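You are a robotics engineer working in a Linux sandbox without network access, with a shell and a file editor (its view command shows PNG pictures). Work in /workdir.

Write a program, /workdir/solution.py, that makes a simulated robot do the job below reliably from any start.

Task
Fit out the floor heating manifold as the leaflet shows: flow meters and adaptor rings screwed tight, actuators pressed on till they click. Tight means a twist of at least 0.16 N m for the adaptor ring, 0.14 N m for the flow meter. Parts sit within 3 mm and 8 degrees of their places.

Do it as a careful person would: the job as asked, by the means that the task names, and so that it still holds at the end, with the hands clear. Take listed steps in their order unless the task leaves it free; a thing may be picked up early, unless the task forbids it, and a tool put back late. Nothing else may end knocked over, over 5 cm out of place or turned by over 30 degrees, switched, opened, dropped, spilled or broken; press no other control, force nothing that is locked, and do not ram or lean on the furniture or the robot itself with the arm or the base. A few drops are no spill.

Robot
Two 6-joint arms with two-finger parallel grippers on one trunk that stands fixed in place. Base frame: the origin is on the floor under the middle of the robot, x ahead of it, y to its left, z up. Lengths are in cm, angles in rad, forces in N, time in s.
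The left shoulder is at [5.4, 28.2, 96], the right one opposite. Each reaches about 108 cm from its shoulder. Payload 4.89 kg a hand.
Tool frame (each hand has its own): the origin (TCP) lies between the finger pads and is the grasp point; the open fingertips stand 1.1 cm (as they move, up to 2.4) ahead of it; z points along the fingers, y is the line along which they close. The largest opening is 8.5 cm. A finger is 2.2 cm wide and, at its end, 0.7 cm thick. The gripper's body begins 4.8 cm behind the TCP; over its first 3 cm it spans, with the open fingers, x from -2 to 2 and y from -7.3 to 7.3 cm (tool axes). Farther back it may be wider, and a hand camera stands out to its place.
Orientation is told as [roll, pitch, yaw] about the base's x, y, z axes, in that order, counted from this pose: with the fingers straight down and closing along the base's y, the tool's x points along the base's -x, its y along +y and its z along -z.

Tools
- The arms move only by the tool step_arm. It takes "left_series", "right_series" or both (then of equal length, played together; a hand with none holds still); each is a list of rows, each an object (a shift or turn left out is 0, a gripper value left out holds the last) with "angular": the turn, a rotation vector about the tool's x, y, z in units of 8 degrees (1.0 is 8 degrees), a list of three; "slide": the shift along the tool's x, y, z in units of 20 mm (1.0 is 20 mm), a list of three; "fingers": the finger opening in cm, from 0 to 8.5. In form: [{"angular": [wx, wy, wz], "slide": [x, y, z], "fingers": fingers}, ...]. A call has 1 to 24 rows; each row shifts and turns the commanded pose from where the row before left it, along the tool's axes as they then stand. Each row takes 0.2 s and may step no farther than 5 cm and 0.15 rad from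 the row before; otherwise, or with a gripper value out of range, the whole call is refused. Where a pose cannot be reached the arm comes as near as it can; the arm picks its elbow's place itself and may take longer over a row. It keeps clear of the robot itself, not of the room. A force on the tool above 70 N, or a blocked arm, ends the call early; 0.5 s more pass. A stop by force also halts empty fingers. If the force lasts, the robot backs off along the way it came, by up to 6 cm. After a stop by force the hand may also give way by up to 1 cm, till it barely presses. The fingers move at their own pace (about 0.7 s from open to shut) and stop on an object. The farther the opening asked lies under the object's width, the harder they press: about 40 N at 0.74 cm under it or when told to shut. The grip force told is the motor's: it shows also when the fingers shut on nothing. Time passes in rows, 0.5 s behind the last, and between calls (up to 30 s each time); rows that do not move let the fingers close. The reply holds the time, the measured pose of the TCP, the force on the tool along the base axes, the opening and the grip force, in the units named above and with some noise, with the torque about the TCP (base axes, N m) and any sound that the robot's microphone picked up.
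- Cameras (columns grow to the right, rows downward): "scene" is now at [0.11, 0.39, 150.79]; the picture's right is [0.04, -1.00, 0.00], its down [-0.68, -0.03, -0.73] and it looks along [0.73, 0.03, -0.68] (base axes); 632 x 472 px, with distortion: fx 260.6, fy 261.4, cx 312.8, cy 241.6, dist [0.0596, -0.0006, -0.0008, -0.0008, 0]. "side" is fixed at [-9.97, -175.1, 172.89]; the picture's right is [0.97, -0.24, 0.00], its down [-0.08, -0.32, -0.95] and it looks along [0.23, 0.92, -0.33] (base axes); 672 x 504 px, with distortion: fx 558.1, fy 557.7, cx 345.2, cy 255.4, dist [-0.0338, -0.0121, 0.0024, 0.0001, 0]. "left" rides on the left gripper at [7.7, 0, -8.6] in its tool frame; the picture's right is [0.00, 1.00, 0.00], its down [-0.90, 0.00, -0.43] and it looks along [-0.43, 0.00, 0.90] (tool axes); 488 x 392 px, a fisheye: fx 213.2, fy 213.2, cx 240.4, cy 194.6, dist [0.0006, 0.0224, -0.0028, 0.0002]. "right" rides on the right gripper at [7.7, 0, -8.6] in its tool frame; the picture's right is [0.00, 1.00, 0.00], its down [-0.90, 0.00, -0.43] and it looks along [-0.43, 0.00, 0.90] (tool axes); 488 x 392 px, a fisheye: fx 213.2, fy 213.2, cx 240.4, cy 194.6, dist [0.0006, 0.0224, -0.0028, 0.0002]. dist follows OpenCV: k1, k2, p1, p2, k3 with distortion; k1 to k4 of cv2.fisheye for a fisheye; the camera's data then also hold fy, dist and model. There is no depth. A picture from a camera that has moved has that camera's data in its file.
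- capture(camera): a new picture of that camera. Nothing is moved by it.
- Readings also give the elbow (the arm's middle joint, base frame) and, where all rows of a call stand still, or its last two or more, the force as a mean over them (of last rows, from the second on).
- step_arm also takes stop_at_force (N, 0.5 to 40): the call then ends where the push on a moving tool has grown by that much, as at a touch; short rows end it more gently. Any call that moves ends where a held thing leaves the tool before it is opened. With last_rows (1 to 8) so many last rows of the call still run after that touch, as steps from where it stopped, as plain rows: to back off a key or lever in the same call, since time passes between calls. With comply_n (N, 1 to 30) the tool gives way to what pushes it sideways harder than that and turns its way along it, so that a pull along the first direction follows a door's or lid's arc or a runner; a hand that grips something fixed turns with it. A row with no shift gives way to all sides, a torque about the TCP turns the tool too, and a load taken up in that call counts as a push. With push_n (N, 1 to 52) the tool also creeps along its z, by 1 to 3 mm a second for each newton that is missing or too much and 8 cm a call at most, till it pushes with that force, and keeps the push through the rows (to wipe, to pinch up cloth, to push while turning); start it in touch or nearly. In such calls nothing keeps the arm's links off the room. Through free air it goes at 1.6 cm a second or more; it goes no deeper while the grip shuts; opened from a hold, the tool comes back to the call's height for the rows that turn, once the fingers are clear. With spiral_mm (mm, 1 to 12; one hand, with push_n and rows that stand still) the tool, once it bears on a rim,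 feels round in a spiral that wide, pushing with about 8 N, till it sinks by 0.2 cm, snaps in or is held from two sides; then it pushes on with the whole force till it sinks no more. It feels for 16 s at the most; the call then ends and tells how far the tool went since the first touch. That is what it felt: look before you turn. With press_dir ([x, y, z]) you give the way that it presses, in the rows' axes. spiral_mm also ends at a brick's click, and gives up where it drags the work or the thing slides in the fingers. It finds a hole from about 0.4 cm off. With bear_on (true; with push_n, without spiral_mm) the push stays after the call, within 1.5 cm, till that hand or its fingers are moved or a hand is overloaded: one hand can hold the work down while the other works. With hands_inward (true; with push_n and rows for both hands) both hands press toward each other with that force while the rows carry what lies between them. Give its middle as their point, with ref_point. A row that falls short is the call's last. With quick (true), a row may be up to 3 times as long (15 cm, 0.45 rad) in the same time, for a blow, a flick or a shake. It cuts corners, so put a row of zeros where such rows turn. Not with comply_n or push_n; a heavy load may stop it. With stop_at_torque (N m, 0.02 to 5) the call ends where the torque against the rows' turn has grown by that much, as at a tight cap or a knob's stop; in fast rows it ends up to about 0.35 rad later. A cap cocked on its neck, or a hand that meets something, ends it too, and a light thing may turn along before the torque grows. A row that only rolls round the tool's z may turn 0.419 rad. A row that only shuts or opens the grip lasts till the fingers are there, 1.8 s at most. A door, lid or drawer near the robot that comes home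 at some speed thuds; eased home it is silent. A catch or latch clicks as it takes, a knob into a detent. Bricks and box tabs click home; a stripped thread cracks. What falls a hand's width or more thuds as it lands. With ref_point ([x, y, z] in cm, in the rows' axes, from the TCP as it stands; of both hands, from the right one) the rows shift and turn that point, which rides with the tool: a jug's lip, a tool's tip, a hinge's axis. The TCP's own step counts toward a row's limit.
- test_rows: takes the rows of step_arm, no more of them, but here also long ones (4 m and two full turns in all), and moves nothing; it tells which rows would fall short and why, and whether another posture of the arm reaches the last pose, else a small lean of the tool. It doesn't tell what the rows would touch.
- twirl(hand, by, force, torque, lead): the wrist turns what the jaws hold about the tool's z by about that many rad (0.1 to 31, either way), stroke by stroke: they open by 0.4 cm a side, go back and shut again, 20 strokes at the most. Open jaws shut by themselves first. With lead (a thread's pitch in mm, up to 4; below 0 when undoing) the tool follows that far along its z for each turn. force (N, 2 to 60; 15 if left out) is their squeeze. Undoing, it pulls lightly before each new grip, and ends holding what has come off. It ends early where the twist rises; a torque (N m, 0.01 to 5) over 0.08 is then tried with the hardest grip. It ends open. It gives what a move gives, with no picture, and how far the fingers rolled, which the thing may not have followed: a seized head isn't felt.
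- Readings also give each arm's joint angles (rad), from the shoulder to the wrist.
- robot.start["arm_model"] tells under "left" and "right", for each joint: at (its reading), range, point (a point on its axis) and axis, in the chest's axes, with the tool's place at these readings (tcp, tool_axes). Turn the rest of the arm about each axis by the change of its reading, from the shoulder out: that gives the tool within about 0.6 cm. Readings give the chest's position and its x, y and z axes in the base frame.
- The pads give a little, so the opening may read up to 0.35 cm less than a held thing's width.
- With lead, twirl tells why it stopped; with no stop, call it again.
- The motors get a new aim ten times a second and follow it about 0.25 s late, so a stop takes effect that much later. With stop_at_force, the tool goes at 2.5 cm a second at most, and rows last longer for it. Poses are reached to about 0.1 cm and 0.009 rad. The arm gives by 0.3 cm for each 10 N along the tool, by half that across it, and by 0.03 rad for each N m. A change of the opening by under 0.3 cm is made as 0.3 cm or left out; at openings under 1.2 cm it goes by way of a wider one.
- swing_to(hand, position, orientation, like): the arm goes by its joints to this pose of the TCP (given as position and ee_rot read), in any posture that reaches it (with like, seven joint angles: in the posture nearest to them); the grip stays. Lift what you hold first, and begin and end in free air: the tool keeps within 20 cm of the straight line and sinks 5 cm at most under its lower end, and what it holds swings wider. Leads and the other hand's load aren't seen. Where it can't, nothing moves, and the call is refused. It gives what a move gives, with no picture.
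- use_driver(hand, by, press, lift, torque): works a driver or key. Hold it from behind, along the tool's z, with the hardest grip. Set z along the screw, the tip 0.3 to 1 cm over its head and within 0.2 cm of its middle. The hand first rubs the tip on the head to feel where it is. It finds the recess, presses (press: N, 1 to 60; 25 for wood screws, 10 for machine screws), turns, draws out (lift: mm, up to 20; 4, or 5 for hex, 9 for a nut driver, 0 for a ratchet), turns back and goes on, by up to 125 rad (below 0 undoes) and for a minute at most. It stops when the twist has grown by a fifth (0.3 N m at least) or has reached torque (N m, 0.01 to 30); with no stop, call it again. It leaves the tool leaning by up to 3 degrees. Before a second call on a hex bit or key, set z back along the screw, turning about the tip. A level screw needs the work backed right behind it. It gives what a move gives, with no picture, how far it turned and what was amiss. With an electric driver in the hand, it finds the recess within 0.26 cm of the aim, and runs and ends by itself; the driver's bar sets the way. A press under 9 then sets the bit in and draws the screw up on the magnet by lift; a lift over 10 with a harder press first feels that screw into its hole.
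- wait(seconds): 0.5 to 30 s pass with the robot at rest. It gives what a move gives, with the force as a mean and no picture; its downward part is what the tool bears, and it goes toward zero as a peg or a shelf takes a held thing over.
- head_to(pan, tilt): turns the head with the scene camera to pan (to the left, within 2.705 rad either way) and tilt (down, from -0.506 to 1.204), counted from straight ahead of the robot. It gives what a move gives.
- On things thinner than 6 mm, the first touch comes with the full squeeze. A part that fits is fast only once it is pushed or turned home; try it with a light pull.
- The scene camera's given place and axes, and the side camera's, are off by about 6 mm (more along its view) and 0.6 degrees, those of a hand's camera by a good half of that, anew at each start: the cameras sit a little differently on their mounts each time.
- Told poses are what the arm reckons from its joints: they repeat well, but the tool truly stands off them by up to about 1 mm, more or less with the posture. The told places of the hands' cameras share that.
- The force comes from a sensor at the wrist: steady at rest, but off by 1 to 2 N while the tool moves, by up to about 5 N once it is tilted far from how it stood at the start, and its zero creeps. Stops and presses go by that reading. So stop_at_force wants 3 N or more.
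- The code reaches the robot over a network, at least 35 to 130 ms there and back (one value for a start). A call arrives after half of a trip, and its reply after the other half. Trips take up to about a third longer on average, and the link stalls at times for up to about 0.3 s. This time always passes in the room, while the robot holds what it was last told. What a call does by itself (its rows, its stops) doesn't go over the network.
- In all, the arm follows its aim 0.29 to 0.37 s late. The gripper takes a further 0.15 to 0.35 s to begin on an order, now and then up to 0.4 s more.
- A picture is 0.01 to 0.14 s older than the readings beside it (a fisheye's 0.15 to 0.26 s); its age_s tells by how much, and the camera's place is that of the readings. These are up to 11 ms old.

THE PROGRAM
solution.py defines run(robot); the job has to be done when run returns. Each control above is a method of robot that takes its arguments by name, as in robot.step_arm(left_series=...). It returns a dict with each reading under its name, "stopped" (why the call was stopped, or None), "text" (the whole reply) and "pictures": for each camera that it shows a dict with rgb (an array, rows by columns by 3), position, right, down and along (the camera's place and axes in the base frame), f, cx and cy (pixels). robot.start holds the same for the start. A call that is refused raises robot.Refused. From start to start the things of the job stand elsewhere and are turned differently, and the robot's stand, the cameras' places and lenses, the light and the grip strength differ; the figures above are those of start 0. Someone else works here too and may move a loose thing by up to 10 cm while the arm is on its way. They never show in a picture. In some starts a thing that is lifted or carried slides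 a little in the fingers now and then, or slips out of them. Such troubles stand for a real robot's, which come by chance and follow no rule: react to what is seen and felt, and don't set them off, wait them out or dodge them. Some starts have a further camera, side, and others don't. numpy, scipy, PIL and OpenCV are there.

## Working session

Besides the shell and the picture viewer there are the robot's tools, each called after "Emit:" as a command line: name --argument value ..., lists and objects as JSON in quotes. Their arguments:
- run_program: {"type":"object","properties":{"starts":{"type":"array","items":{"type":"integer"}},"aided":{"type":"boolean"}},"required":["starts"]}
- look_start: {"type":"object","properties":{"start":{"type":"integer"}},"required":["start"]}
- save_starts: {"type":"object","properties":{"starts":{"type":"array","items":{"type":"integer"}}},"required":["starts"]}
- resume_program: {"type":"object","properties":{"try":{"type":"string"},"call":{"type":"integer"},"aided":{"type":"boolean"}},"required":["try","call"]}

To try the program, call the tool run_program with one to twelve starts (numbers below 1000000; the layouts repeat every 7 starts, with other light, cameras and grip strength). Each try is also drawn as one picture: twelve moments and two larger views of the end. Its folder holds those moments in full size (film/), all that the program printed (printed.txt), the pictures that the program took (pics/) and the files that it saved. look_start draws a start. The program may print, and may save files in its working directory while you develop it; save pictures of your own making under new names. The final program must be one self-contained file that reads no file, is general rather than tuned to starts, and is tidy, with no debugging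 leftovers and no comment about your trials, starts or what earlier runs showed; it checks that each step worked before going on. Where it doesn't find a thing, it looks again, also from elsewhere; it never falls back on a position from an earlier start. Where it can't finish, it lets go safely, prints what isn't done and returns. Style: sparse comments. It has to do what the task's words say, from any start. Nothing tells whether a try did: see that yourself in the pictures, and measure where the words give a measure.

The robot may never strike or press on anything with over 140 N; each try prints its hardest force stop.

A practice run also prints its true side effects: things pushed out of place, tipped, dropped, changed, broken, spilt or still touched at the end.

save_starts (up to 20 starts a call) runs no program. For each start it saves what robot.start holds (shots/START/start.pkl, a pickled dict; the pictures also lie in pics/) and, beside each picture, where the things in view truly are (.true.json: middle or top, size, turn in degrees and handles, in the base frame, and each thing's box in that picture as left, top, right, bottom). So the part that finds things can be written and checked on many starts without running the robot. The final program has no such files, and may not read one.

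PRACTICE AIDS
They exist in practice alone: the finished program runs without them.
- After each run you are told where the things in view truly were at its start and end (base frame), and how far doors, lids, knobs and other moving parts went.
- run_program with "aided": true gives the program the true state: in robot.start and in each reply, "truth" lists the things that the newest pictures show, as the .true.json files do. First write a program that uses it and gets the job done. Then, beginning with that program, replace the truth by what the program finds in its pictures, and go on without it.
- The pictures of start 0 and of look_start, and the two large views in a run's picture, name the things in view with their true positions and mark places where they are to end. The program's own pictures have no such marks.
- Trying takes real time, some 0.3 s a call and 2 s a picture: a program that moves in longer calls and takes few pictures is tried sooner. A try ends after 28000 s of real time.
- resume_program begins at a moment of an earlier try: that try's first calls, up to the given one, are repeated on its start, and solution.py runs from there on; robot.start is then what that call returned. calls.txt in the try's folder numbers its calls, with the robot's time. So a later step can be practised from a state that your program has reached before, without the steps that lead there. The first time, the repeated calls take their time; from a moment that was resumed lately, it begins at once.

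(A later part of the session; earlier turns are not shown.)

```bash
cd /workdir; cat src/a_head.py src/b_shapes.py src/c_vision.py
```

```text
"""Fits out a floor heating manifold with two arms, guided by the hand cameras and by touch.

Lengths are in cm, angles in rad, forces in N and torques in N m.
"""
import re
from collections import Counter, namedtuple
from contextlib import suppress
from functools import lru_cache
from itertools import product
from operator import itemgetter

import cv2
import numpy as np
from scipy.ndimage import distance_transform_edt, maximum_filter
from scipy.optimize import least_squares
from scipy.spatial.transform import Rotation

X, Y, Z = UPRIGHT = np.eye(3)
FLIP = np.diag([-1.0, 1.0, -1.0])
COST = SCORE = itemgetter(0)
RED, BLUE, PALE, GREY, DARK, BRASS, GLOSS, SOOT, ODD = TONES = range(9)


class Trouble(Exception):
    """A step did not work."""


# ---------------------------------------------------------------- geometry

def turn(vector):
    return Rotation.from_rotvec(vector).as_matrix()


def rotation(matrix):
    return Rotation.from_matrix(matrix).as_rotvec()


def norm(v):
    return np.linalg.norm(v, axis=-1)


def unit(v):
    return v / (norm(v)[..., None] + 1e-12)


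def ramp(v, low, high):
    return np.clip((v - low) / (high - low), 0, 1)


def attitude(yaw, tilt):
    """Tool axes with level jaws and the fingers leaning by tilt towards yaw."""
    return turn(yaw * Z) @ turn(-tilt * Y) @ FLIP


def square(reach, step):
    line = np.arange(-round(reach / step), round(reach / step) + 1) * step
    return np.stack(np.meshgrid(line, line), -1).reshape(-1, 2)


class Pose(namedtuple('Pose', 'p R')):
    def __matmul__(self, other):
        if isinstance(other, Pose):
            return Pose(self @ other.p, self.R @ other.R)
        return self.p + np.asarray(other) @ self.R.T

    def __add__(self, shift):
        return Pose(self.p + shift, self.R)

    def inverse(self):
        return Pose(-self.p @ self.R, self.R.T)


class Solid(namedtuple('Solid', 'pose half round')):
    """A box, or a cylinder along its z."""

    def at(self, pose):
        return self._replace(pose=pose @ self.pose)

    def distance(self, points):
        q = np.abs((points - self.pose.p) @ self.pose.R)
        if self.round:
            q = np.stack([np.hypot(q[..., 0], q[..., 1]), q[..., 2]], -1) - self.half[1:]
        else:
            q = q - self.half
        return norm(np.maximum(q, 0)) + np.minimum(q.max(-1), 0)

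    def hides(self, points, eye, margin=0.0):
        start = (points - self.pose.p) @ self.pose.R
        way = (eye - points) @ self.pose.R + 1e-9
        half = self.half + margin
        a, b = (-half - start) / way, (half - start) / way
        low = np.maximum(np.minimum(a, b).max(-1), 0)
        high = np.minimum(np.maximum(a, b).min(-1), 1)
        if not self.round:
            return high > low
        start, way = start[:, :2], way[:, :2]
        nearest = np.clip(-(start * way).sum(-1) / (way * way).sum(-1), low, high)
        return (high > low) & (norm(start + nearest[:, None] * way) < half[0])

    def skin(self, spacing):
        lines = [np.linspace(-1, 1, int(np.ceil(2 * h / spacing)) + 1) for h in self.half]
        q = np.array([v for v in product(*lines) if max(map(abs, v)) == 1])
        if self.round:
            q[:, :2] = unit(q[:, :2]) * np.abs(q[:, :2]).max(1, keepdims=True)
        return self.pose @ (q * self.half)


def box(xs, ys, zs):
    ends = np.array([xs, ys, zs], float)
    return Solid(Pose(ends.mean(1), UPRIGHT), np.abs(ends[:, 1] - ends[:, 0]) / 2, False)


def slab(top):
    return box((0, 200), (-150, 150), (0, top))


def cylinder(radius, low, high, x=0.0, y=0.0):
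    return box((x - radius, x + radius), (y - radius, y + radius), (low, high))._replace(round=True)


def unhidden(points, eye, solids, margin=0.0):
    seen = np.ones(len(points), bool)
    for solid in solids:
        seen &= ~solid.hides(points, eye, margin)
    return seen


# ---------------------------------------------------------------- the things

class Lathe:
    """A turned thing. The profile runs up its outside and down its inside, as (radius, height,
    tone of the face up to there). The stub is a pin or sight glass on top; marks are further edges."""

    def __init__(self, profile, stub=None, marks=()):
        angle = np.linspace(0, 2 * np.pi, 36, endpoint=False)
        radial = np.stack([np.cos(angle), np.sin(angle), 0 * angle], 1)
        self.walls, edges, faces = [], [], []
        for (r0, z0, _), (r1, z1, tone) in zip(profile, profile[1:]):
            if r0 == r1 and z0 < z1:
                self.walls.append((r0, z0, z1))
            outward = unit((z1 - z0) * radial[::2] + (r0 - r1) * Z)
            strips = int(np.ceil(np.hypot(r1 - r0, z1 - z0) / 0.6))
            for t in (np.arange(strips) + 0.5) / strips if tone is not None else ():
                r, z = r0 + t * (r1 - r0), z0 + t * (z1 - z0)
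                faces += [(*p, *n, tone, r) for p, n in zip(r * radial[::2] + z * Z, outward)]
        if stub:
            self.walls.append(stub)
            marks = [*marks, stub[::2]]
        for r, z, *_ in dict.fromkeys([corner[:2] for corner in profile] + list(marks)):
            for u in radial[::1 if r > 1.1 else 2] if r > 0.3 else ():
                edges.append((*(r * u + z * Z), *np.cross(Z, u)))
        self.edges, self.faces = np.array(edges), np.array(faces)
        self.radius, self.height = max(self.walls)[0], max(z for _, _, z in self.walls)
        self.solids = [cylinder(*wall) for wall in self.walls]
        self.skin = np.vstack([s.skin(0.8) for s in self.solids])
        corners = np.rint(self.cell(*np.array([corner[:2] for corner in profile]).T)).astype(np.int32)
        section = cv2.fillPoly(np.zeros((400, 100), np.uint8), [corners], 1)
        self.section = cv2.erode(section, np.ones((5, 5)))

    @staticmethod
    def cell(r, z):
        return np.stack([np.minimum(r * 40, 99), np.clip((z + 3) * 40, 0, 399)], -1)

    def exposed(self, points, eye):
        ray = points[:, None] + np.arange(0.1, 4.6, 0.14)[:, None] * unit(eye - points)[:, None]
        cell = np.rint(self.cell(np.hypot(ray[..., 0], ray[..., 1]), ray[..., 2])).astype(int)
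        return ~self.section[cell[..., 1], cell[..., 0]].any(1)

    def outline(self, eye):
        """Points and tangents of the edges that show from the eye."""
        rows = [self.edges]
        for (r, a, b), side in product(self.walls, (-1, 1)):
            t = np.arctan2(eye[1], eye[0]) + side * np.arccos(min(r / norm(eye[:2]), 1))
            rows += [[(r * np.cos(t), r * np.sin(t), z, *Z)] for z in np.arange(a + 0.12, b, 0.25)]
        rows = np.vstack(rows)
        rows = rows[self.exposed(rows[:, :3], eye)]
        return rows[:, :3], rows[:, 3:]

    def surface(self, eye):
        """Points, tones and apparent areas of the faces that show from the eye."""
        facing = (unit(eye - self.faces[:, :3]) * self.faces[:, 3:6]).sum(1)
        rows, facing = self.faces[facing > 0.25], facing[facing > 0.25]
        seen = self.exposed(rows[:, :3], eye)
        return rows[seen, :3], rows[seen, 6].astype(int), (facing * rows[:, 7])[seen]


def tube(outer, inner, height):
    return Lathe([(outer, -height, None), (outer, 0, BRASS), (inner, 0, BRASS), (0, 0, None),
                  (0, -height, None)])


def thermometer(tone):
    return Lathe([(0, 0, None), (.38, 0, GLOSS), (.38, 2, GLOSS), (1.94, 2, tone), (1.94, 3.3, tone),
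                  (1.64, 3.3, tone), (0, 3.3, PALE)])


METER = Lathe([(0, 0, None), (.92, 0, BRASS), (.92, 1, BRASS), (1.15, 1, BRASS), (1.15, 1.75, BRASS),
               (1.24, 1.75, DARK), (1.24, 2.95, DARK), (.8, 2.95, SOOT), (0, 2.95, None)],
              (.8, 2.95, 6.4), [(.52, 5.65)])
COLLAR = Lathe([(1.4, 0, None), (1.67, 0, RED), (1.67, 2.2, RED), (.86, 2.2, RED), (.86, 1.85, RED),
                (1.4, 1.85, RED), (1.4, 0, RED)])
INSERT = Lathe([(0, 0, None), (.84, 0, BRASS), (.84, 1.63, BRASS), (1.03, 1.63, BRASS),
                (1.03, 2.49, BRASS), (0, 2.49, GLOSS)], (.17, 2.49, 3), [(.86, .66)])
RING = Lathe([(1.5, 0, None), (1.94, 0, GREY), (1.94, 1.15, GREY), (1.6, 1.15, GREY), (1.6, 1.9, GREY),
              (1.12, 1.9, GREY), (1.12, 1.25, SOOT), (1.5, 1.25, SOOT), (1.5, 0, SOOT)])
ACTUATOR = Lathe([(0, 1.45, None), (1.65, 1.45, SOOT), (1.65, 0, SOOT), (2.1, 0, PALE), (2.1, 4.68, PALE),
                  (1.9, 5.04, PALE), (.8, 5.04, PALE), (.8, 5.18, BLUE), (0, 5.18, BLUE)],
                 (1.9, 4.68, 5.04), [(2.1, 1.46)])

# The manifold's frame lies on the bench under the middle return port; the flow bar is behind it.
RETURN_PORTS = [np.array([0, y, 9.65]) for y in (-6, 0, 6)]
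FLOW_PORTS = [np.array([11, y, 11.2]) for y in (-6, 0, 6)]
RETURN_POCKET, FLOW_POCKET = np.array([0, 12, 10.25]), np.array([11, 12, 12.2])
SOCKETS = ([(tube(1.45, 1.02, 1.6), p) for p in RETURN_PORTS]
           + [(tube(1.38, .98, 1.15), p) for p in FLOW_PORTS]
           + [(tube(.84, .48, 2.15), p) for p in (RETURN_POCKET, FLOW_POCKET)])
BAR = [box((-1.65, 1.65), (-13.2, 13.7), (4.65, 8.05)), box((-2.4, 2.4), (16.4, 17.5), (8.4, 9.35)),
       Solid(Pose(np.array([0, 16.65, 6.35]), turn(np.pi / 2 * X)), np.array([1.8, 1.8, 3.0]), True),
       box((-1.4, 1.4), (-14.3, -13.2), (4.9, 7.8)), cylinder(.85, 8, 10.25, 0, -11.3),
       box((-1.1, 1.1), (-7.1, 7.1), (2.3, 4.65))]
MANIFOLD = [s.at(Pose(shift, UPRIGHT)) for s in BAR for shift in (0 * X, 11 * X + 2 * Z)]
MANIFOLD += [shape.solids[0].at(Pose(p, UPRIGHT)) for shape, p in SOCKETS]
MANIFOLD += [box(xs, (y - .85, y + .85), (0, top)) for y in (-8.85, 8.85)
             for xs, top in (((-5, 16), .5), ((-1.3, 1.3), 4.7), ((9.7, 12.3), 6.7))]


def fingertip(gap):
    return np.sqrt(5.75 ** 2 - (gap / 2 - 0.57) ** 2) - 3.3


@lru_cache(None)
def gripper(gap):
    """The hand's solids in the tool frame; the last is the camera."""
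    g, tip = gap / 2, fingertip(gap)
    finger = [(1.1, g, g + .75, tip - 1.9, tip), (1.1, g, g + 1.05, tip - 3.1, tip - 1.9),
              (1.3, g, g + 2, tip - 3.9, tip - 3.1), (1.3, g, g + 3.1, tip - 5.4, tip - 3.9),
              (1.95, g, g + 1.4, -4.8, tip - 3.8), (1.3, g, g + 4.1, -5.5, tip - 5.4),
              (1.4, 3.5, 6.0 + g / 3.2, -9.5, -5.3)]
    solids = [box((-x, x), (s * a, s * b), (low, high))
              for x, a, b, low, high in finger for s in (-1, 1)]
    return solids + [box((-2, 2), (-3.5, 3.5), (-9.5, -4.8)), cylinder(3.9, -15, -9.3),
                     box((-5.4, -3), (-2, 2), (-12.3, -8)), box((6.3, 9.7), (-1.6, 1.6), (-11.3, -7.7))]


# width, low: the pads' span and their lowest place on the part; stand: the height of its foot over
# the bench as laid out; tones: its colours at the height band; usual: the likeness to expect;
# rests: the tilts of its axis at which it can lie on a flat top, the handiest first.
Kind = namedtuple('Kind', 'name shape width low stand tones band usual rests')
UP, SIDE, DOWN = 0, np.pi / 2, np.pi
LEANS = (.35, .7, 1.15, 1.95, 2.35, 2.75)
METERS = Kind('flow meter', METER, 2.48, 1.7, 1.6, [DARK, GREY], 2.6, .56, (UP, SIDE))
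COLLARS = Kind('locking collar', COLLAR, 3.4, .7, 0, [RED], 1.8, .88, (UP, SIDE, DOWN))
INSERTS = Kind('valve insert', INSERT, 2.08, 1.85, 0, [GLOSS, DARK], 2.2, .6, (UP, SIDE))
RINGS = Kind('adaptor ring', RING, 3.87, .3, 0, [GREY, DARK], 1.4, .7, (UP, SIDE + .06, DOWN))
ACTUATORS = Kind('actuator', ACTUATOR, 4.2, 2.6, 0, [PALE, BLUE], 5, .6, (UP, SIDE, DOWN))
RED_DIAL, BLUE_DIAL = DIALS = [
    Kind(f'{name} thermometer', thermometer(tone), 3.95, 2.3, .6, [tone, PALE], 3.2, .85, (.92, SIDE, DOWN))
    for name, tone in (('red', RED), ('blue', BLUE))]
KINDS = [METERS, COLLARS, INSERTS, RINGS, ACTUATORS, *DIALS]

# The height of a part's foot over its socket's top: just clear, resting in it, and home.
Step = namedtuple('Step', 'kind socket clear rest home')
STEPS = [Step(kind, socket, *heights) for kind, sockets, heights in (
    (METERS, FLOW_PORTS, (0, -.5, -1)), (COLLARS, FLOW_PORTS, (5.4, .1, .1)),
    (RED_DIAL, [FLOW_POCKET], (0, -2, -2)), (INSERTS, RETURN_PORTS, (0, -1.63, -1.63)),
    (RINGS, RETURN_PORTS, (1.4, -.7, -1.25)), (ACTUATORS, RETURN_PORTS, (1.4, .07, -.06)),
    (BLUE_DIAL, [RETURN_POCKET], (0, -2, -2))) for socket in sockets]

BENCH_HEIGHT = 74.0

# The tray's frame lies on the bench between the two thermometers.
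TRAY_HEIGHT = 2.6
TRAY = box((-3, 8.6), (-8.6, 8.6), (0, TRAY_HEIGHT))
METER_HOLES = [(5.5, y, 0) for y in (-5.5, 0, 5.5)]


class Part:
    """A part and its place; step is the step whose socket it sits in."""

    def __init__(self, kind, pose):
        self.kind, self.pose, self.step = kind, pose, None

    @property
    def solids(self):
        return [s.at(self.pose) for s in self.kind.shape.solids]

    @property
    def middle(self):
        return self.pose @ (self.kind.shape.height / 2 * Z)

    @property
    def tilt(self):
        return np.arccos(np.clip(self.pose.R[2, 2], -1, 1))

    def settled(self, resting):
        """The part with the uprightness and the level of a resting pose, where it comes close to them."""
        shape, pose = self.kind.shape, self.pose
        if abs(resting.R[2, 2]) > 0.99 and pose.R[:, 2] @ resting.R[:, 2] > 0.985:
            pose = Pose(self.middle - resting.R[:, 2] * shape.height / 2, resting.R)
        above = (pose @ shape.skin)[:, 2].min() - (resting @ shape.skin)[:, 2].min()
        return Part(self.kind, pose + -above * Z if above < 0.35 else pose)


def lying(kind, point, tilt, yaw):
    """A part's pose at rest on a flat top, with its widest band over the point."""
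    axes = turn(yaw * Z) @ turn(tilt * Y)
    band = np.mean(max(kind.shape.walls)[1:]) * axes[:, 2]
    return Pose(point - (*band[:2], (kind.shape.skin @ axes[2]).min()), axes)


# ---------------------------------------------------------------- seeing

def sample(image, uv):
    flat = uv.reshape(-1, 2).astype(np.float32)
    padded = np.pad(flat, ((0, -len(flat) % 1024 + 1024), (0, 0))).reshape(-1, 1024, 2)
    values = cv2.remap(image, padded, None, cv2.INTER_LINEAR, borderMode=cv2.BORDER_REPLICATE)
    return values.reshape(padded.size // 2, -1)[:len(flat)].reshape(*uv.shape[:-1], image.shape[2])


class Picture:
    """A hand camera's picture; its place follows the arm's calibration as that improves."""

    def __init__(self, arm, shot):
        self.arm, self.shot, self.reading, self.gap = arm, shot, arm.reading, round(arm.gap, 1)
        rgb = cv2.GaussianBlur(shot['rgb'].astype(np.float32), (0, 0), 0.6)
        self.image = 16 * np.sqrt(rgb + 12)
        r, g, b = np.moveaxis(rgb + 8, 2, 0)
        light, redness, yellowness = (r + g + b) / 3, (r - g) / (r + g), (g - b) / (g + b)
        warmth = (r - b) / (r + b)
        bench = light > np.percentile(light, 65)
        wood_light, wood_warmth, wood_yellow = (np.median(v[bench]) for v in (light, warmth, yellowness))
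        red = ramp(redness - 0.7 * np.maximum(yellowness, 0), 0.1, 0.22)
        blue = ramp(-warmth, 0.08, 0.22)
        dark = ramp(light / wood_light, 0.6, 0.4) * (1 - red) * (1 - blue)
        usual = wood_warmth + 0.35 * np.clip(1 - light / wood_light, 0, 0.5)
        plain = ramp(warmth / np.maximum(usual, 0.06), 0.8, 0.5) * (1 - blue) * (1 - red)
        brass = ramp(yellowness - wood_yellow - 0.1 * (1 - light / wood_light), 0.04, 0.18) * (1 - red)
        grey, black = plain * ramp(light / wood_light, 1, .8), dark * ramp(warmth, 0.36, 0.24)
        gloss = np.maximum(brass, plain * ramp(light / wood_light, .95, 1.1))
        odd = ramp(norm(self.image - cv2.medianBlur(cv2.convertScaleAbs(self.image), 51)), 12, 45)
        self.tones = np.dstack([red, blue, plain * (1 - dark), grey, black, brass, gloss,
                                np.maximum(plain, black), odd]).astype(np.float32)

    @property
    def tool(self):
        return self.reading + self.arm.offset

    @property
    def camera(self):
        return self.tool @ self.arm.mount

    def pixels(self, points):
        camera, shot = self.camera, self.shot
        q = (points - camera.p) @ camera.R
        r = norm(q[..., :2]) + 1e-9
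        t = np.arctan2(r, q[..., 2])
        t = t * np.polyval([*shot['dist'][3::-1], 1], t * t)
        return q[..., :2] * (t / r)[..., None] * (shot['f'], shot['fy']) + (shot['cx'], shot['cy'])

    def shows(self, points, scenery=()):
        camera, uv = self.camera, self.pixels(points)
        seen = np.all((uv > 4) & (uv < np.array(self.image.shape[1::-1]) - 5), 1)
        seen &= unit(points - camera.p) @ camera.R[:, 2] > np.cos(1.08)
        seen &= unhidden(self.tool.inverse() @ points, self.arm.mount.p, gripper(self.gap)[:-3], 0.08)
        if scenery and seen.any():
            middle = points[seen].mean(0)
            spread = norm(points[seen] - middle).max() + 1.5
            ray = np.linspace(middle, camera.p, 20)
            near = [s for s in scenery if s.distance(ray).min() < spread]
            seen[seen] = unhidden(points[seen], camera.p, near, -0.03)
        return seen

    def edges(self, shape, pose, scenery):
        """The shape's visible edge points, their pixels and normals, and their share of all."""
        points, tangents = shape.outline(pose.inverse() @ self.camera.p)
        seen = self.shows(pose @ points, scenery)
        points, tangents = points[seen], tangents[seen]
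        uv = self.pixels(pose @ points)
        along = unit(self.pixels(pose @ (points + 0.01 * tangents)) - uv)
        return points, uv, along[:, ::-1] * (1, -1), seen.mean()

    def contrast(self, uv, normals):
        return norm(sample(self.image, uv + 0.7 * normals) - sample(self.image, uv - 0.7 * normals))

    def edge_score(self, uv, normals, shifts):
        uv = uv + shifts[:, None]
        step = self.contrast(uv, normals) - 0.7 * self.contrast(uv, normals[:, ::-1] * (1, -1))
        step = np.maximum(step, 0)
        return (step / (step + 10)).mean(1)

    def tone_score(self, shape, pose, scenery, shifts):
        points, tones, area = shape.surface(pose.inverse() @ self.camera.p)
        area = area * self.shows(pose @ points, scenery) + 1e-6
        area /= np.sqrt(np.bincount(tones, area)[tones])
        uv = self.pixels(pose @ points) + shifts[:, None]
        values = sample(self.tones, uv)[:, np.arange(len(tones)), tones]
        score = sum(area[tones == t].sum() * np.sqrt(np.average(values[:, tones == t], 1, area[tones == t]))
                    for t in set(tones))
        return (score / area.sum()) ** 2


def likeness(kind, pose, pictures, scenery, shifts=np.zeros((1, 3))):
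    """How well edges and colours bear out such a part at each shift from the pose; 1 is usual."""
    shape = kind.shape
    middle = pose @ (shape.height / 2 * Z)
    total, weight, used = np.zeros((2, len(shifts))), 0.0, 0
    for picture in sorted(pictures, key=lambda p: norm(p.camera.p - middle)):
        if used == 4 or not picture.shows(middle[None])[0]:
            continue
        _, uv, normals, share = picture.edges(shape, pose, scenery)
        if share > 0.45:
            used += 1
            moves = picture.pixels(middle + shifts) - picture.pixels(middle)
            w = (share * 25 / norm(picture.camera.p - middle)) ** 2
            total += w * np.array([picture.edge_score(uv, normals, moves),
                                   picture.tone_score(shape, pose, scenery, moves)])
            weight += w
    edge, tone = total / (weight + 0.1)
    return edge * (0.4 + tone) / kind.usual


def adjust(x, sights, windows, stiffness):
    """Fits x so that the edges of sights(x), a list of (picture, shape, pose, scenery), meet the
    pictures' edges. Gives x and the share of edge points that agree."""
    start = x = np.array(x, float)
    for window in windows:
        matches, steps = [], np.arange(-window, window + 0.01, 0.2)
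        for picture, shape, pose, scenery in sights(x):
            points, uv, normals, _ = picture.edges(shape, pose, scenery)
            line = uv[:, None] + steps[:, None] * normals[:, None]
            contrast = picture.contrast(line, normals[:, None])
            best = (contrast * (1 - 0.3 * (steps / window) ** 2)).argmax(1)
            good = (best > 0) & (best < len(steps) - 1) & (contrast.max(1, initial=0) > 6)
            trust = np.sqrt(np.minimum(contrast.max(1, initial=0) / 25, 1))
            matches.append((points[good], line[np.arange(len(uv)), best][good],
                            (normals * trust[:, None])[good], len(uv)))

        def misses(x):
            rows = [((s[0].pixels(s[2] @ m[0]) - m[1]) * m[2]).sum(1) for s, m in zip(sights(x), matches)]
            return np.concatenate(rows)

        def cost(x):
            miss = misses(x) / 0.5
            return np.r_[np.sign(miss) * np.sqrt(np.log1p(miss ** 2)), (x - start) * stiffness]

        x = x + least_squares(lambda d: cost(x + d), 0 * x, max_nfev=12, x_scale='jac').x
    return x, (np.abs(misses(x)) < 0.7).sum() / (sum(m[3] for m in matches) + 10)


def tone_map(pictures, points, scenery=()):
    """The tones at the points, averaged over the pictures that show them."""
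    total, weight = np.zeros((len(points), len(TONES))), np.full(len(points), 0.05)
    for picture in pictures:
        w = picture.shows(points, scenery) * (25 / norm(points - picture.camera.p)) ** 2
        total += w[:, None] * sample(picture.tones, picture.pixels(points))
        weight += w
    return total / weight[:, None]


def plan_grid(xs, ys, z, step):
    x, y = np.meshgrid(np.arange(*xs, step), np.arange(*ys, step), indexing='ij')
    return np.stack([x, y, np.full(x.shape, z)], -1)


def spot_manifold(pictures, bench):
    """The manifold's rough pose, from its coloured handles, chrome bars and brass fittings."""
    scores = []
    bars = []
    for lift in (0, 2):
        grid = plan_grid((50, 115), (-60, 60), bench + 8.8 + lift, 0.4)
        tones = tone_map(pictures, grid.reshape(-1, 3)).reshape(*grid.shape[:2], -1)
        bars.append(cv2.GaussianBlur(tones.astype(np.float32), (0, 0), 1.2))
    places = plan_grid((60, 100), (-40, 36), bench, 0.4).reshape(-1, 3)
    chrome = [(0, y) for y in (-9, -3, 3, 9.5)]
    brass = [(0, y) for y in (-7.2, -4.8, -1.2, 1.2, 4.8, 7.2, 12, 14.5, 19)]
    handle = [(x, 17) for x in (-1.6, 0, 1.6)]
    for yaw in np.arange(-0.6, 0.61, 0.04):
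        score = 0
        for tones, back, colour in zip(bars, (0, 11), (BLUE, RED)):
            for marks, tone in ((chrome, [PALE, GREY]), (brass, [BRASS]), (handle, [colour])):
                marks = (np.array(marks) + (back, 0)) @ turn(yaw * Z)[:2, :2].T
                cells = (places[:, None, :2] + marks - grid[0, 0, :2]) / 0.4
                score += sample(tones[..., tone], cells[..., ::-1]).max(-1).mean(1)
        scores.append((score.max() / 6, Pose(places[score.argmax()], turn(yaw * Z))))
    return max(scores, key=lambda s: s[0])


def calibrate(arm, pictures, manifold, scenery):
    """Fits the camera's mount and the arm's offset to the manifold's sockets. Gives the manifold's
    pose as this arm sees it, and the share of edge points that agree."""
    mount = arm.mount

    def place(x):
        arm.mount = mount @ Pose(x[:3], turn(x[3:6] / 20))
        return Pose(manifold.p + x[6:9], turn(x[9] / 10 * Z) @ manifold.R)

    def sights(x):
        frame = place(x)
        hiding = [s.at(frame) for s in scenery]
        return [(picture, SOCKETS[k][0], Pose(frame @ SOCKETS[k][1], frame.R), hiding)
                for picture, k in pairs]

    pairs = [(picture, k) for picture in pictures for k, (_, p) in enumerate(SOCKETS)
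             if unit(picture.camera.p - manifold @ p)[2] > 0.55]
    x = np.zeros(10)
    stiffness = np.array([1, 1, 1, 2, 2, 2, .2, .2, .5, .2])
    for reach in (1.1, 0.5, 0.2):
        marks = []
        for picture, shape, pose, hiding in sights(x):
            _, uv, normals, share = picture.edges(shape, pose, hiding)
            scale = picture.shot['f'] / norm(picture.camera.p - pose.p)
            shifts = square(reach * scale, max(reach * scale / 14, 0.4))
            marks.append(picture.pixels(pose.p) + shifts[picture.edge_score(uv, normals, shifts).argmax()]
                         if share > 0.8 else None)

        def misses(x):
            frame = place(x)
            return np.concatenate([picture.pixels(frame @ SOCKETS[k][1]) - mark for (picture, k), mark
                                   in zip(pairs, marks) if mark is not None] + [x * stiffness])

        x = least_squares(misses, x, loss='soft_l1', f_scale=0.5).x
        x = least_squares(misses, x, loss='cauchy', f_scale=1.0).x
    x, agreement = adjust(x, sights, (2, 1.4), stiffness)
    return place(x), agreement


def best_shift(kind, pose, pictures, scenery, reach, step):
    shifts = np.pad(square(reach, step), ((0, 0), (0, 1)))
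    score = likeness(kind, pose, pictures, scenery, shifts)
    return score.max(), pose + shifts[score.argmax()]


def fit_pose(shape, pose, pictures, scenery):
    """Corrects the shape's place and axis by its edges."""
    middle = shape.height / 2 * Z

    def moved(x):
        axes = pose.R @ turn([x[3] / 3, x[4] / 3, 0])
        return Pose(pose @ middle + x[:3] - axes @ middle, axes)

    return moved(adjust(np.zeros(5), lambda x: [(picture, shape, moved(x), scenery) for picture in pictures],
                        (4, 3, 2, 1.4), 2)[0])


def slide_in_hand(picture, kind, hold):
    """How far a held part shows shifted along its axis, and how well its edges agree there."""
    def score(slide):
        pose = picture.tool @ hold @ Pose(slide * Z, UPRIGHT)
        _, uv, normals, _ = picture.edges(kind.shape, pose, ())
        return picture.edge_score(uv, normals, np.outer((-0.7, 0, 0.7), (1, 0))).max()

    return max((score(slide), slide) for slide in np.arange(-1.3, 0.81, 0.05))[::-1]


def blobs(level, grid, size):
    """The places on the grid where the level stands out in a patch of that size, the plainest first."""
    size = size / (grid[1, 0, 0] - grid[0, 0, 0])
    level = np.minimum(level, 1).astype(np.float32)
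    level = cv2.GaussianBlur(level, (0, 0), 0.6 * size) - 0.7 * cv2.GaussianBlur(level, (0, 0), 1.6 * size)
    peaks = (level == maximum_filter(level, int(1.6 * size) | 1)) & (level > 0.015)
    return grid[peaks][np.argsort(-level[peaks])]


def bench_map(pictures, grid):
    """Which cells of the grid lie on the bench top rather than over the grey floor."""
    tones = tone_map(pictures, grid.reshape(-1, 3)).reshape(*grid.shape[:2], -1)
    floor = (tones[..., GREY] + tones[..., DARK] > 0.4).astype(np.uint8)
    floor = cv2.morphologyEx(floor, cv2.MORPH_CLOSE, np.ones((3, 3)))
    return cv2.dilate(cv2.morphologyEx(floor, cv2.MORPH_OPEN, np.ones((17, 17))), np.ones((5, 5))) == 0
```

```bash
cd /workdir; cat src/d_arm.py src/e_plan.py; cat dev/tail.py
```

```text
# ---------------------------------------------------------------- the arms

@lru_cache(None)
def hand_skin(gap):
    return np.vstack([s.skin(0.6 if s.pose.p[2] > -5 else 1.3) for s in gripper(gap)])


class Arm:
    REACH, SIDESTEP, LINK, WRIST = 81.7, 13.4, 10.0, 24.2

    def __init__(self, robot, side):
        self.robot, self.side = robot, side
        self.sign = 1 if side == 'right' else -1
        start = robot.start
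        chest = Pose(np.array(start['chest position']), np.array(start['chest axes']).T)
        self.base = chest @ start['arm_model'][side]['point'][0]
        self.offset, self.mount = np.zeros(3), None
        self.load = self.hold = self.span = None
        self.shut = self.clicked = False
        self.read(start)
        self.aim = self.tool

    def read(self, reply):
        def value(name):
            return np.array(reply[f'{self.side}_{name}'], float)

        axes = Rotation.from_euler('xyz', value('ee_rot')).as_matrix() @ FLIP
        self.reading, self.gap = Pose(value('position'), axes), float(value('finger_gap'))
        self.force, self.torque = value('contact_force'), value('wrist_torque')
        self.stopped = reply['stopped'] or ''
        self.clicked |= bool(re.search('heard:.*(snap|click)', reply['text']))

    @property
    def tool(self):
        return self.reading + self.offset

    def twist(self, point):
        """The torque on the tool about the upright through the point."""
        return (self.torque + np.cross((self.tool.p - point) / 100, self.force))[2]

    def look(self):
        shot = self.robot.capture(camera=self.side)['pictures'][self.side]
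        if self.mount is None:
            axes = np.array([shot['right'], shot['down'], shot['along']]).T
            self.mount = self.reading.inverse() @ Pose(np.array(shot['position']), axes)
        return Picture(self, shot)

    def heading(self, point):
        d = (point - self.base)[:2]
        return np.arctan2(d[1], d[0]) - self.sign * np.arcsin(self.SIDESTEP / norm(d))

    def wrist(self, pose):
        """The wrist's centre, the way of its link, and the arm's forward and sideways directions."""
        centre = pose @ (-self.WRIST * Z)
        forward, sideways, _ = turn(self.heading(centre) * Z).T
        return centre, unit(np.cross(pose.R[:, 2], sideways)), forward, sideways

    def slack(self, pose):
        centre, link, forward, _ = self.wrist(pose)
        span = centre - self.LINK * link - self.base
        return self.REACH - np.hypot(span @ forward, span[2])

    def roll(self, pose):
        link = self.wrist(pose)[1] @ pose.R
        return abs(np.arctan2(link[1], -link[0]))

    def reaches(self, pose):
        return pose.R[2, 2] < -0.4 and self.slack(pose) > 1.6 and self.roll(pose) < 2.85

    def within_reach(self, pose):
        for _ in range(4):
            pose = pose + self.wrist(pose)[2] * 1.1 * min(self.slack(pose) - 1.5, 0)
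        return pose

    def clearance(self, pose, gap, solids, carried=np.zeros((0, 3))):
        """The least distance from the hand, the wrist and the carried points to the solids."""
        centre, link, _, sideways = self.wrist(pose)
        bend = centre - self.LINK * link
        joints = np.vstack([np.linspace(pose @ (-15 * Z), pose @ (-29 * Z), 5),
                            np.linspace(centre, bend - 2 * link, 4),
                            np.linspace(bend, bend - 17 * self.sign * sideways, 6)])
        points = pose @ np.vstack([hand_skin(round(gap, 1)), carried])
        middle, least = pose @ (-4 * Z), 3.0
        for solid in solids:
            away = solid.distance(middle)
            if away < 15:
                least = min(least, solid.distance(points).min())
            if away < 36:
                least = min(least, solid.distance(joints).min() - 4.8)
        return least

    def between(self, a, b):
        """Poses from a to b that never wind the last joint through its stop."""
        def split(pose):
            down = pose.R[:, 2]
            swing = unit(np.cross(-Z, down)) * np.arccos(np.clip(-down[2], -1, 1))
            level = turn(-swing) @ pose.R @ FLIP
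            heading = self.heading(pose @ (-self.WRIST * Z))
            yaw = np.arctan2(level[1, 0], level[0, 0]) - heading
            return np.r_[pose.p, swing, heading + (yaw + np.pi) % (2 * np.pi) - np.pi]

        a, b = split(a), split(b)
        angle = np.hypot(1.1 * norm(b[3:6] - a[3:6]), b[6] - a[6])
        count = int(np.ceil(max(norm(b[:3] - a[:3]) / 4.4, angle / 0.14, 1)))
        return [self.within_reach(Pose(v[:3], turn(v[3:6]) @ attitude(v[6], 0)))
                for v in np.linspace(a, b, count + 1)]

    def play(self, rows, **options):
        if 'fingers' in rows[0]:
            self.shut = rows[0]['fingers'] == 0
        for i in range(0, len(rows), 24):
            self.read(self.robot.step_arm(**{f'{self.side}_series': rows[i:i + 24]}, **options))
            if self.stopped:
                self.aim = self.tool
                break
        if self.span and (self.gap < self.span - 0.6 or 'left the tool' in self.stopped):
            self.span = None
            raise Trouble(f'the {self.load.kind.name} slipped out of the fingers')

    def move(self, poses, fingers=None, step=4.6, rest=2, chained=False, **options):
        """Goes through the poses. In touch with something the hand stands off its aim, so such
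        moves are chained to the last aim rather than counted from the reading."""
        rows, self.aim = rows_through(self.aim if chained else self.tool, poses, step)
        if fingers is not None:
            rows[0]['fingers'] = fingers
        self.play(rows + [{}] * rest, **options)

    def push_down(self, force, rows, **options):
        self.play([{}] * rows, push_n=force, press_dir=(-Z @ self.tool.R).tolist(), **options)

    def fingers(self, gap):
        self.play([{'fingers': gap}])

    def grip(self, kind, width=None):
        self.fingers(0)
        if abs(self.gap - (width or kind.width)) > 0.35:
            raise Trouble(f'the fingers missed the {kind.name}')

    def release(self):
        self.load = self.span = None
        self.fingers(min(self.gap + PLAY + 0.1, 8.5))

    def rise(self, height):
        self.move([self.within_reach(self.tool + height * Z)], step=1.2)


def rows_through(here, poses, step=4.6, least=1):
    """The rows that lead through the poses, and the pose where they end. They are given in whole
    tenths of a millimetre, as the arm takes them, and each makes up for the rounding of the last."""
    rows = []
    for pose in poses:
        start, vector = here, rotation(here.R.T @ pose.R)
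        count = int(np.ceil(max(norm(pose.p - start.p) / step, norm(vector) / 0.148, least)))
        for t in np.arange(1, count + 1) / count:
            ahead = here.inverse() @ Pose(start.p + t * (pose.p - start.p), start.R @ turn(t * vector))
            slide, angular = ahead.p.round(2), rotation(ahead.R).round(3)
            rows.append({'slide': (slide / 2).tolist(), 'angular': (angular / np.radians(8)).tolist()})
            here = here @ Pose(slide, turn(angular))
    return rows, here


# ---------------------------------------------------------------- choosing grips

# A grip's pose is the tool's in the part's frame. A way is the tool's poses from the grip out to
# where it can rise freely.
Grip = namedtuple('Grip', 'cost pose width')
Approach = namedtuple('Approach', 'cost way')
Plan = namedtuple('Plan', 'cost arm part grip pick put')
RISES = (1.2, 2.5, 4, 6, 8, 10.5, 13)
PLAY = 0.8


def grip_on(kind, tilt, aside=0.0):
    """The tool's pose in the part's frame, with the part's axis that far off the pads' middle."""
    inset = np.clip(0.9 * np.tan(tilt), -0.6, 0.6) + aside
    height = kind.low + 1.1 * abs(np.sin(tilt)) - inset * np.sin(tilt)
    axes = attitude(0, tilt)
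    return Pose(height * Z - axes @ (inset, 0, fingertip(kind.width)), axes)


def lean_and_height(kind, grip, tilt):
    """How the tool leans, and how high its tips stay, on a part that rests at that tilt."""
    tips = grip.pose @ [(1.1 * x, (grip.width / 2 + 1) * y, fingertip(grip.width))
                        for x, y in product((-1, 1), repeat=2)]
    ups = [np.array([side * np.sin(tilt), 0, np.cos(tilt)]) for side in (-1, 1)]
    return min((np.arccos(np.clip(-grip.pose.R[:, 2] @ up, -1, 1)),
                (tips @ up).min() - (kind.shape.skin @ up).min()) for up in ups)


def socket_grips(kind):
    """Grips that leave the part's foot free."""
    grips = [Grip(abs(t) * (1.2 if t < 0 else 1), grip_on(kind, t), kind.width)
             for t in np.arange(-0.84, 0.85, 0.06)]
    return grips + [Grip(abs(t) + 0.5, grip_on(kind, t, aside), kind.width)
                    for t, aside in product(np.arange(-0.24, 0.25, 0.06), (-0.6, 0.6))]


def turning_grips(kind, before, after):
    """Grips, across the widest band or from end to end, that take a part from rest at one tilt to
    rest at another."""
    length, grips = kind.shape.height, []
    holds = [(0, attitude(0, t), kind.width, max(kind.shape.walls)[1:]) for t in np.arange(-3.12, 3.13, 0.13)]
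    holds += [(0.6, turn((SIDE + t) * Z) @ turn(end * X), length, (0, length))
              for t, end in product(np.arange(-1.05, 1.06, 0.15), (-SIDE, SIDE))]
    for cost, axes, width, (low, high) in holds:
        band, tip, options = np.outer(np.linspace(low, high, 21), Z), fingertip(width), []
        for aside, depth in product((0, -.4, .4, -.8, .8), (.1, .35, .6, 1, 1.5)):
            grip = Grip(cost + 0.2 * abs(aside), Pose(band[10] - axes @ (aside, 0, tip - depth), axes), width)
            x, _, z = (grip.pose.inverse() @ band).T
            contact = np.mean((np.abs(x) < 0.95) & (z < tip - 0.15)) * (high - low)
            (first, over), (second, under) = (lean_and_height(kind, grip, t) for t in (before, after))
            if contact > 0.4 and max(first, second) < 1.1 and over > 0.25 and under > -0.25:
                options.append(grip._replace(cost=grip.cost + max(first, second) + 0.3 / contact))
        grips += sorted(options, key=COST)[:3]
    return grips


def spun(pose, yaw):
    return Pose(pose.p, pose.R @ turn(yaw * Z))


def crowding(clearance):
    return np.inf if clearance < 0 else 0.6 * max(0.8 - clearance, 0) + 4 * max(0.3 - clearance, 0)


def approach(arm, kind, place, grip, solids, limit, top, loose=False):
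    """The best way for the open hand to and from a grip on a part at that place, up to the height
    top. A loose part may be drawn out sideways from under what overhangs it."""
    best, gap, up = Approach(limit, None), grip.width + PLAY, Z @ place.R
    if limit <= 0:
        return best
    carried = grip.pose.inverse() @ kind.shape.skin
    spins = np.arctan2(up[1], up[0]) + np.arange(0, 2 * np.pi, np.pi / 18 if abs(up[2]) > 0.9 else np.pi)
    tools = [spun(place, spin) @ grip.pose for spin in spins]
    for cost, tool in sorted([(0.12 * arm.roll(tool), tool) for tool in tools], key=COST):
        if cost >= best.cost:
            break
        if not (arm.reaches(tool) and arm.reaches(tool + max(top - tool.p[2], 0) * Z)):
            continue
        snug = arm.clearance(tool, gap, solids)
        for shift in (0, 1, -1, 2.2, -2.2, 4, -4) if loose else (0,):
            way = [tool, tool + (shift * unit(np.cross(tool.R[:, 1], Z)) + 0.3 * Z)][:2 if shift else 1]
            least, base = snug, cost + 0.1 * abs(shift)
            for rise in (0, *RISES)[not shift:]:
                raised = way[-1] + rise * Z
                if base + crowding(least) >= best.cost or (shift and rise < 7 and not arm.reaches(raised)):
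                    break
                least = min(least, arm.clearance(raised, gap, solids))
                if loose:
                    least = min(least, 0.25 + min(s.distance(raised @ carried).min() for s in solids))
            else:
                if base + crowding(least) < best.cost:
                    best = Approach(base + crowding(least), way)
    return best


def plan_carry(arms, grips, sources, goals, around_goals):
    """The best arm, part and grip to bring one of the parts to one of the goals. Each source is a
    part, the solids around it and whether it is loose rather than standing in a hole."""
    best = Plan(4.0, *[None] * 5)
    top = goals[0].p[2] + 7
    for grip, (handicap, arm), (part, solids, loose) in product(sorted(grips, key=COST), arms, sources):
        cost = grip.cost + handicap
        pick = approach(arm, part.kind, part.pose, grip, solids, best.cost - cost, top, loose)
        for goal in goals if pick.way else ():
            put = approach(arm, part.kind, goal, grip, around_goals, best.cost - cost - pick.cost,
                           top + part.kind.low + 2)
            if put.way:
                best = Plan(cost + pick.cost + put.cost, arm, part, grip, pick.way, put.way)
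    return best if best.arm else None


def plan_strokes(arms, kind, place, solids):
    """The arm, grip and span of yaws for turning a part about its upright axis."""
    best = (np.inf, None)
    for tilt, (handicap, arm) in product(np.arange(0, 0.75, 0.07), arms):
        if tilt + handicap + 0.8 >= best[0]:
            continue
        grip, run = grip_on(kind, tilt), []
        for yaw in arm.heading(place.p) + np.arange(-2.61, 2.62, 0.145):
            tool = spun(place, yaw) @ grip
            room = arm.clearance(tool, kind.width + PLAY, solids) if arm.reaches(tool) else 0
            run = (run + [(yaw, room)])[-21:] if room > 0.1 else []
            for first in range(0, len(run) - 3, 2):
                span = yaw - run[first][0]
                cost = tilt + handicap + 2.4 / span + crowding(min(r for _, r in run[first:]) + 0.25)
                if cost < best[0]:
                    best = (cost, (arm, grip, run[first][0], yaw))
    if best[1] is None:
        raise Trouble(f'there is no room to turn the {kind.name}')
    return best[1]


# ======== development only
import pickle as _pickle, time as _time, traceback as _tb
np.set_printoptions(suppress=True, linewidth=200, precision=2)
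_S = {'t': 0.0, 'calls': 0, 'pics': [], 'truth': None}
_F = open('notes.txt', 'w')


def note(*a):
    if a[0] in ('stroke', 'verify', 'put', 'press') and _S['truth']:
        job = _S['job']
        ps = [q for q in job.parts if q.step]
        if a[0] == 'put':
            a = (*a, _truth(job.active.load.kind, job.active.tool @ job.active.hold))
        elif ps:
            a = (*a, _truth(ps[-1].kind, job.seat(ps[-1].step, ps[-1].step.home)))
    print('%6.1f #%d p%d' % (_S['t'], _S['calls'], len(_S['pics']) - 1),
          *[x if isinstance(x, (str, bool, type(None))) else np.round(np.array(x, float), 2) for x in a], file=_F, flush=True)


class _Spy:
    def __init__(self, robot):
        self._r = robot

    def __getattr__(self, name):
        f = getattr(self._r, name)
        if name in ('start', 'Refused') or not callable(f):
            return f

        def call(**k):
            r = f(**k)
            _S['calls'] += 1
            _S['t'] = r.get('t', _S['t']) or _S['t']
            if r.get('truth'):
                _S['truth'] = r['truth']
            extra = [l for l in r.get('text', '').split('\n') if 'heard' in l]
            if r.get('stopped') or extra:
                note('    [reply]', str(r.get('stopped'))[:110], ' '.join(extra)[-80:])
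            return r
        return call


_look = Arm.look


def _logged_look(self):
    p = _look(self)
    c = {k: v for k, v in p.shot.items()}
    c.update(side=self.side, p=self.reading.p, R=self.reading.R, gap=self.gap, truth=_S['truth'], t=_S['t'],
             offset=self.offset.copy(), mount=tuple(self.mount), calls=_S['calls'],
             load=self.load and (self.load.kind.name, tuple(self.hold)))
    job = _S.get('job')
    if job and job.manifold:
        c.update(manifold=tuple(job.manifold), tray=job.tray and tuple(job.tray),
                 parts=[(q.kind.name, tuple(q.pose), q.step is not None, q is self.load) for q in job.parts])
    _S['pics'].append(c)
    return p


Arm.look = _logged_look


def run(robot):
    t0 = _time.process_time()
    try:
        _S['job'] = job = Job(_Spy(robot))
        job.run()
    except Exception:
        print(_tb.format_exc()[-900:])
    finally:
        note('end', _time.process_time() - t0)
        _pickle.dump(_S['pics'], open('log.pkl', 'wb'))


def _truth(kind, pose):
    """Where the nearest true thing of that kind is, relative to the pose."""
    mid = pose @ (kind.shape.height / 2 * Z)
    ts = [t for t in _S['truth'] or () if kind.name in t['name']]
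    if not ts:
        return 'no truth'
    t = min(ts, key=lambda t: norm(np.array(t['centre']) - mid))
    return 'TRUE %s tilt %s yaw %s' % (np.round(np.array(t['centre']) - mid, 2), t['tilt'], t['yaw'])
```

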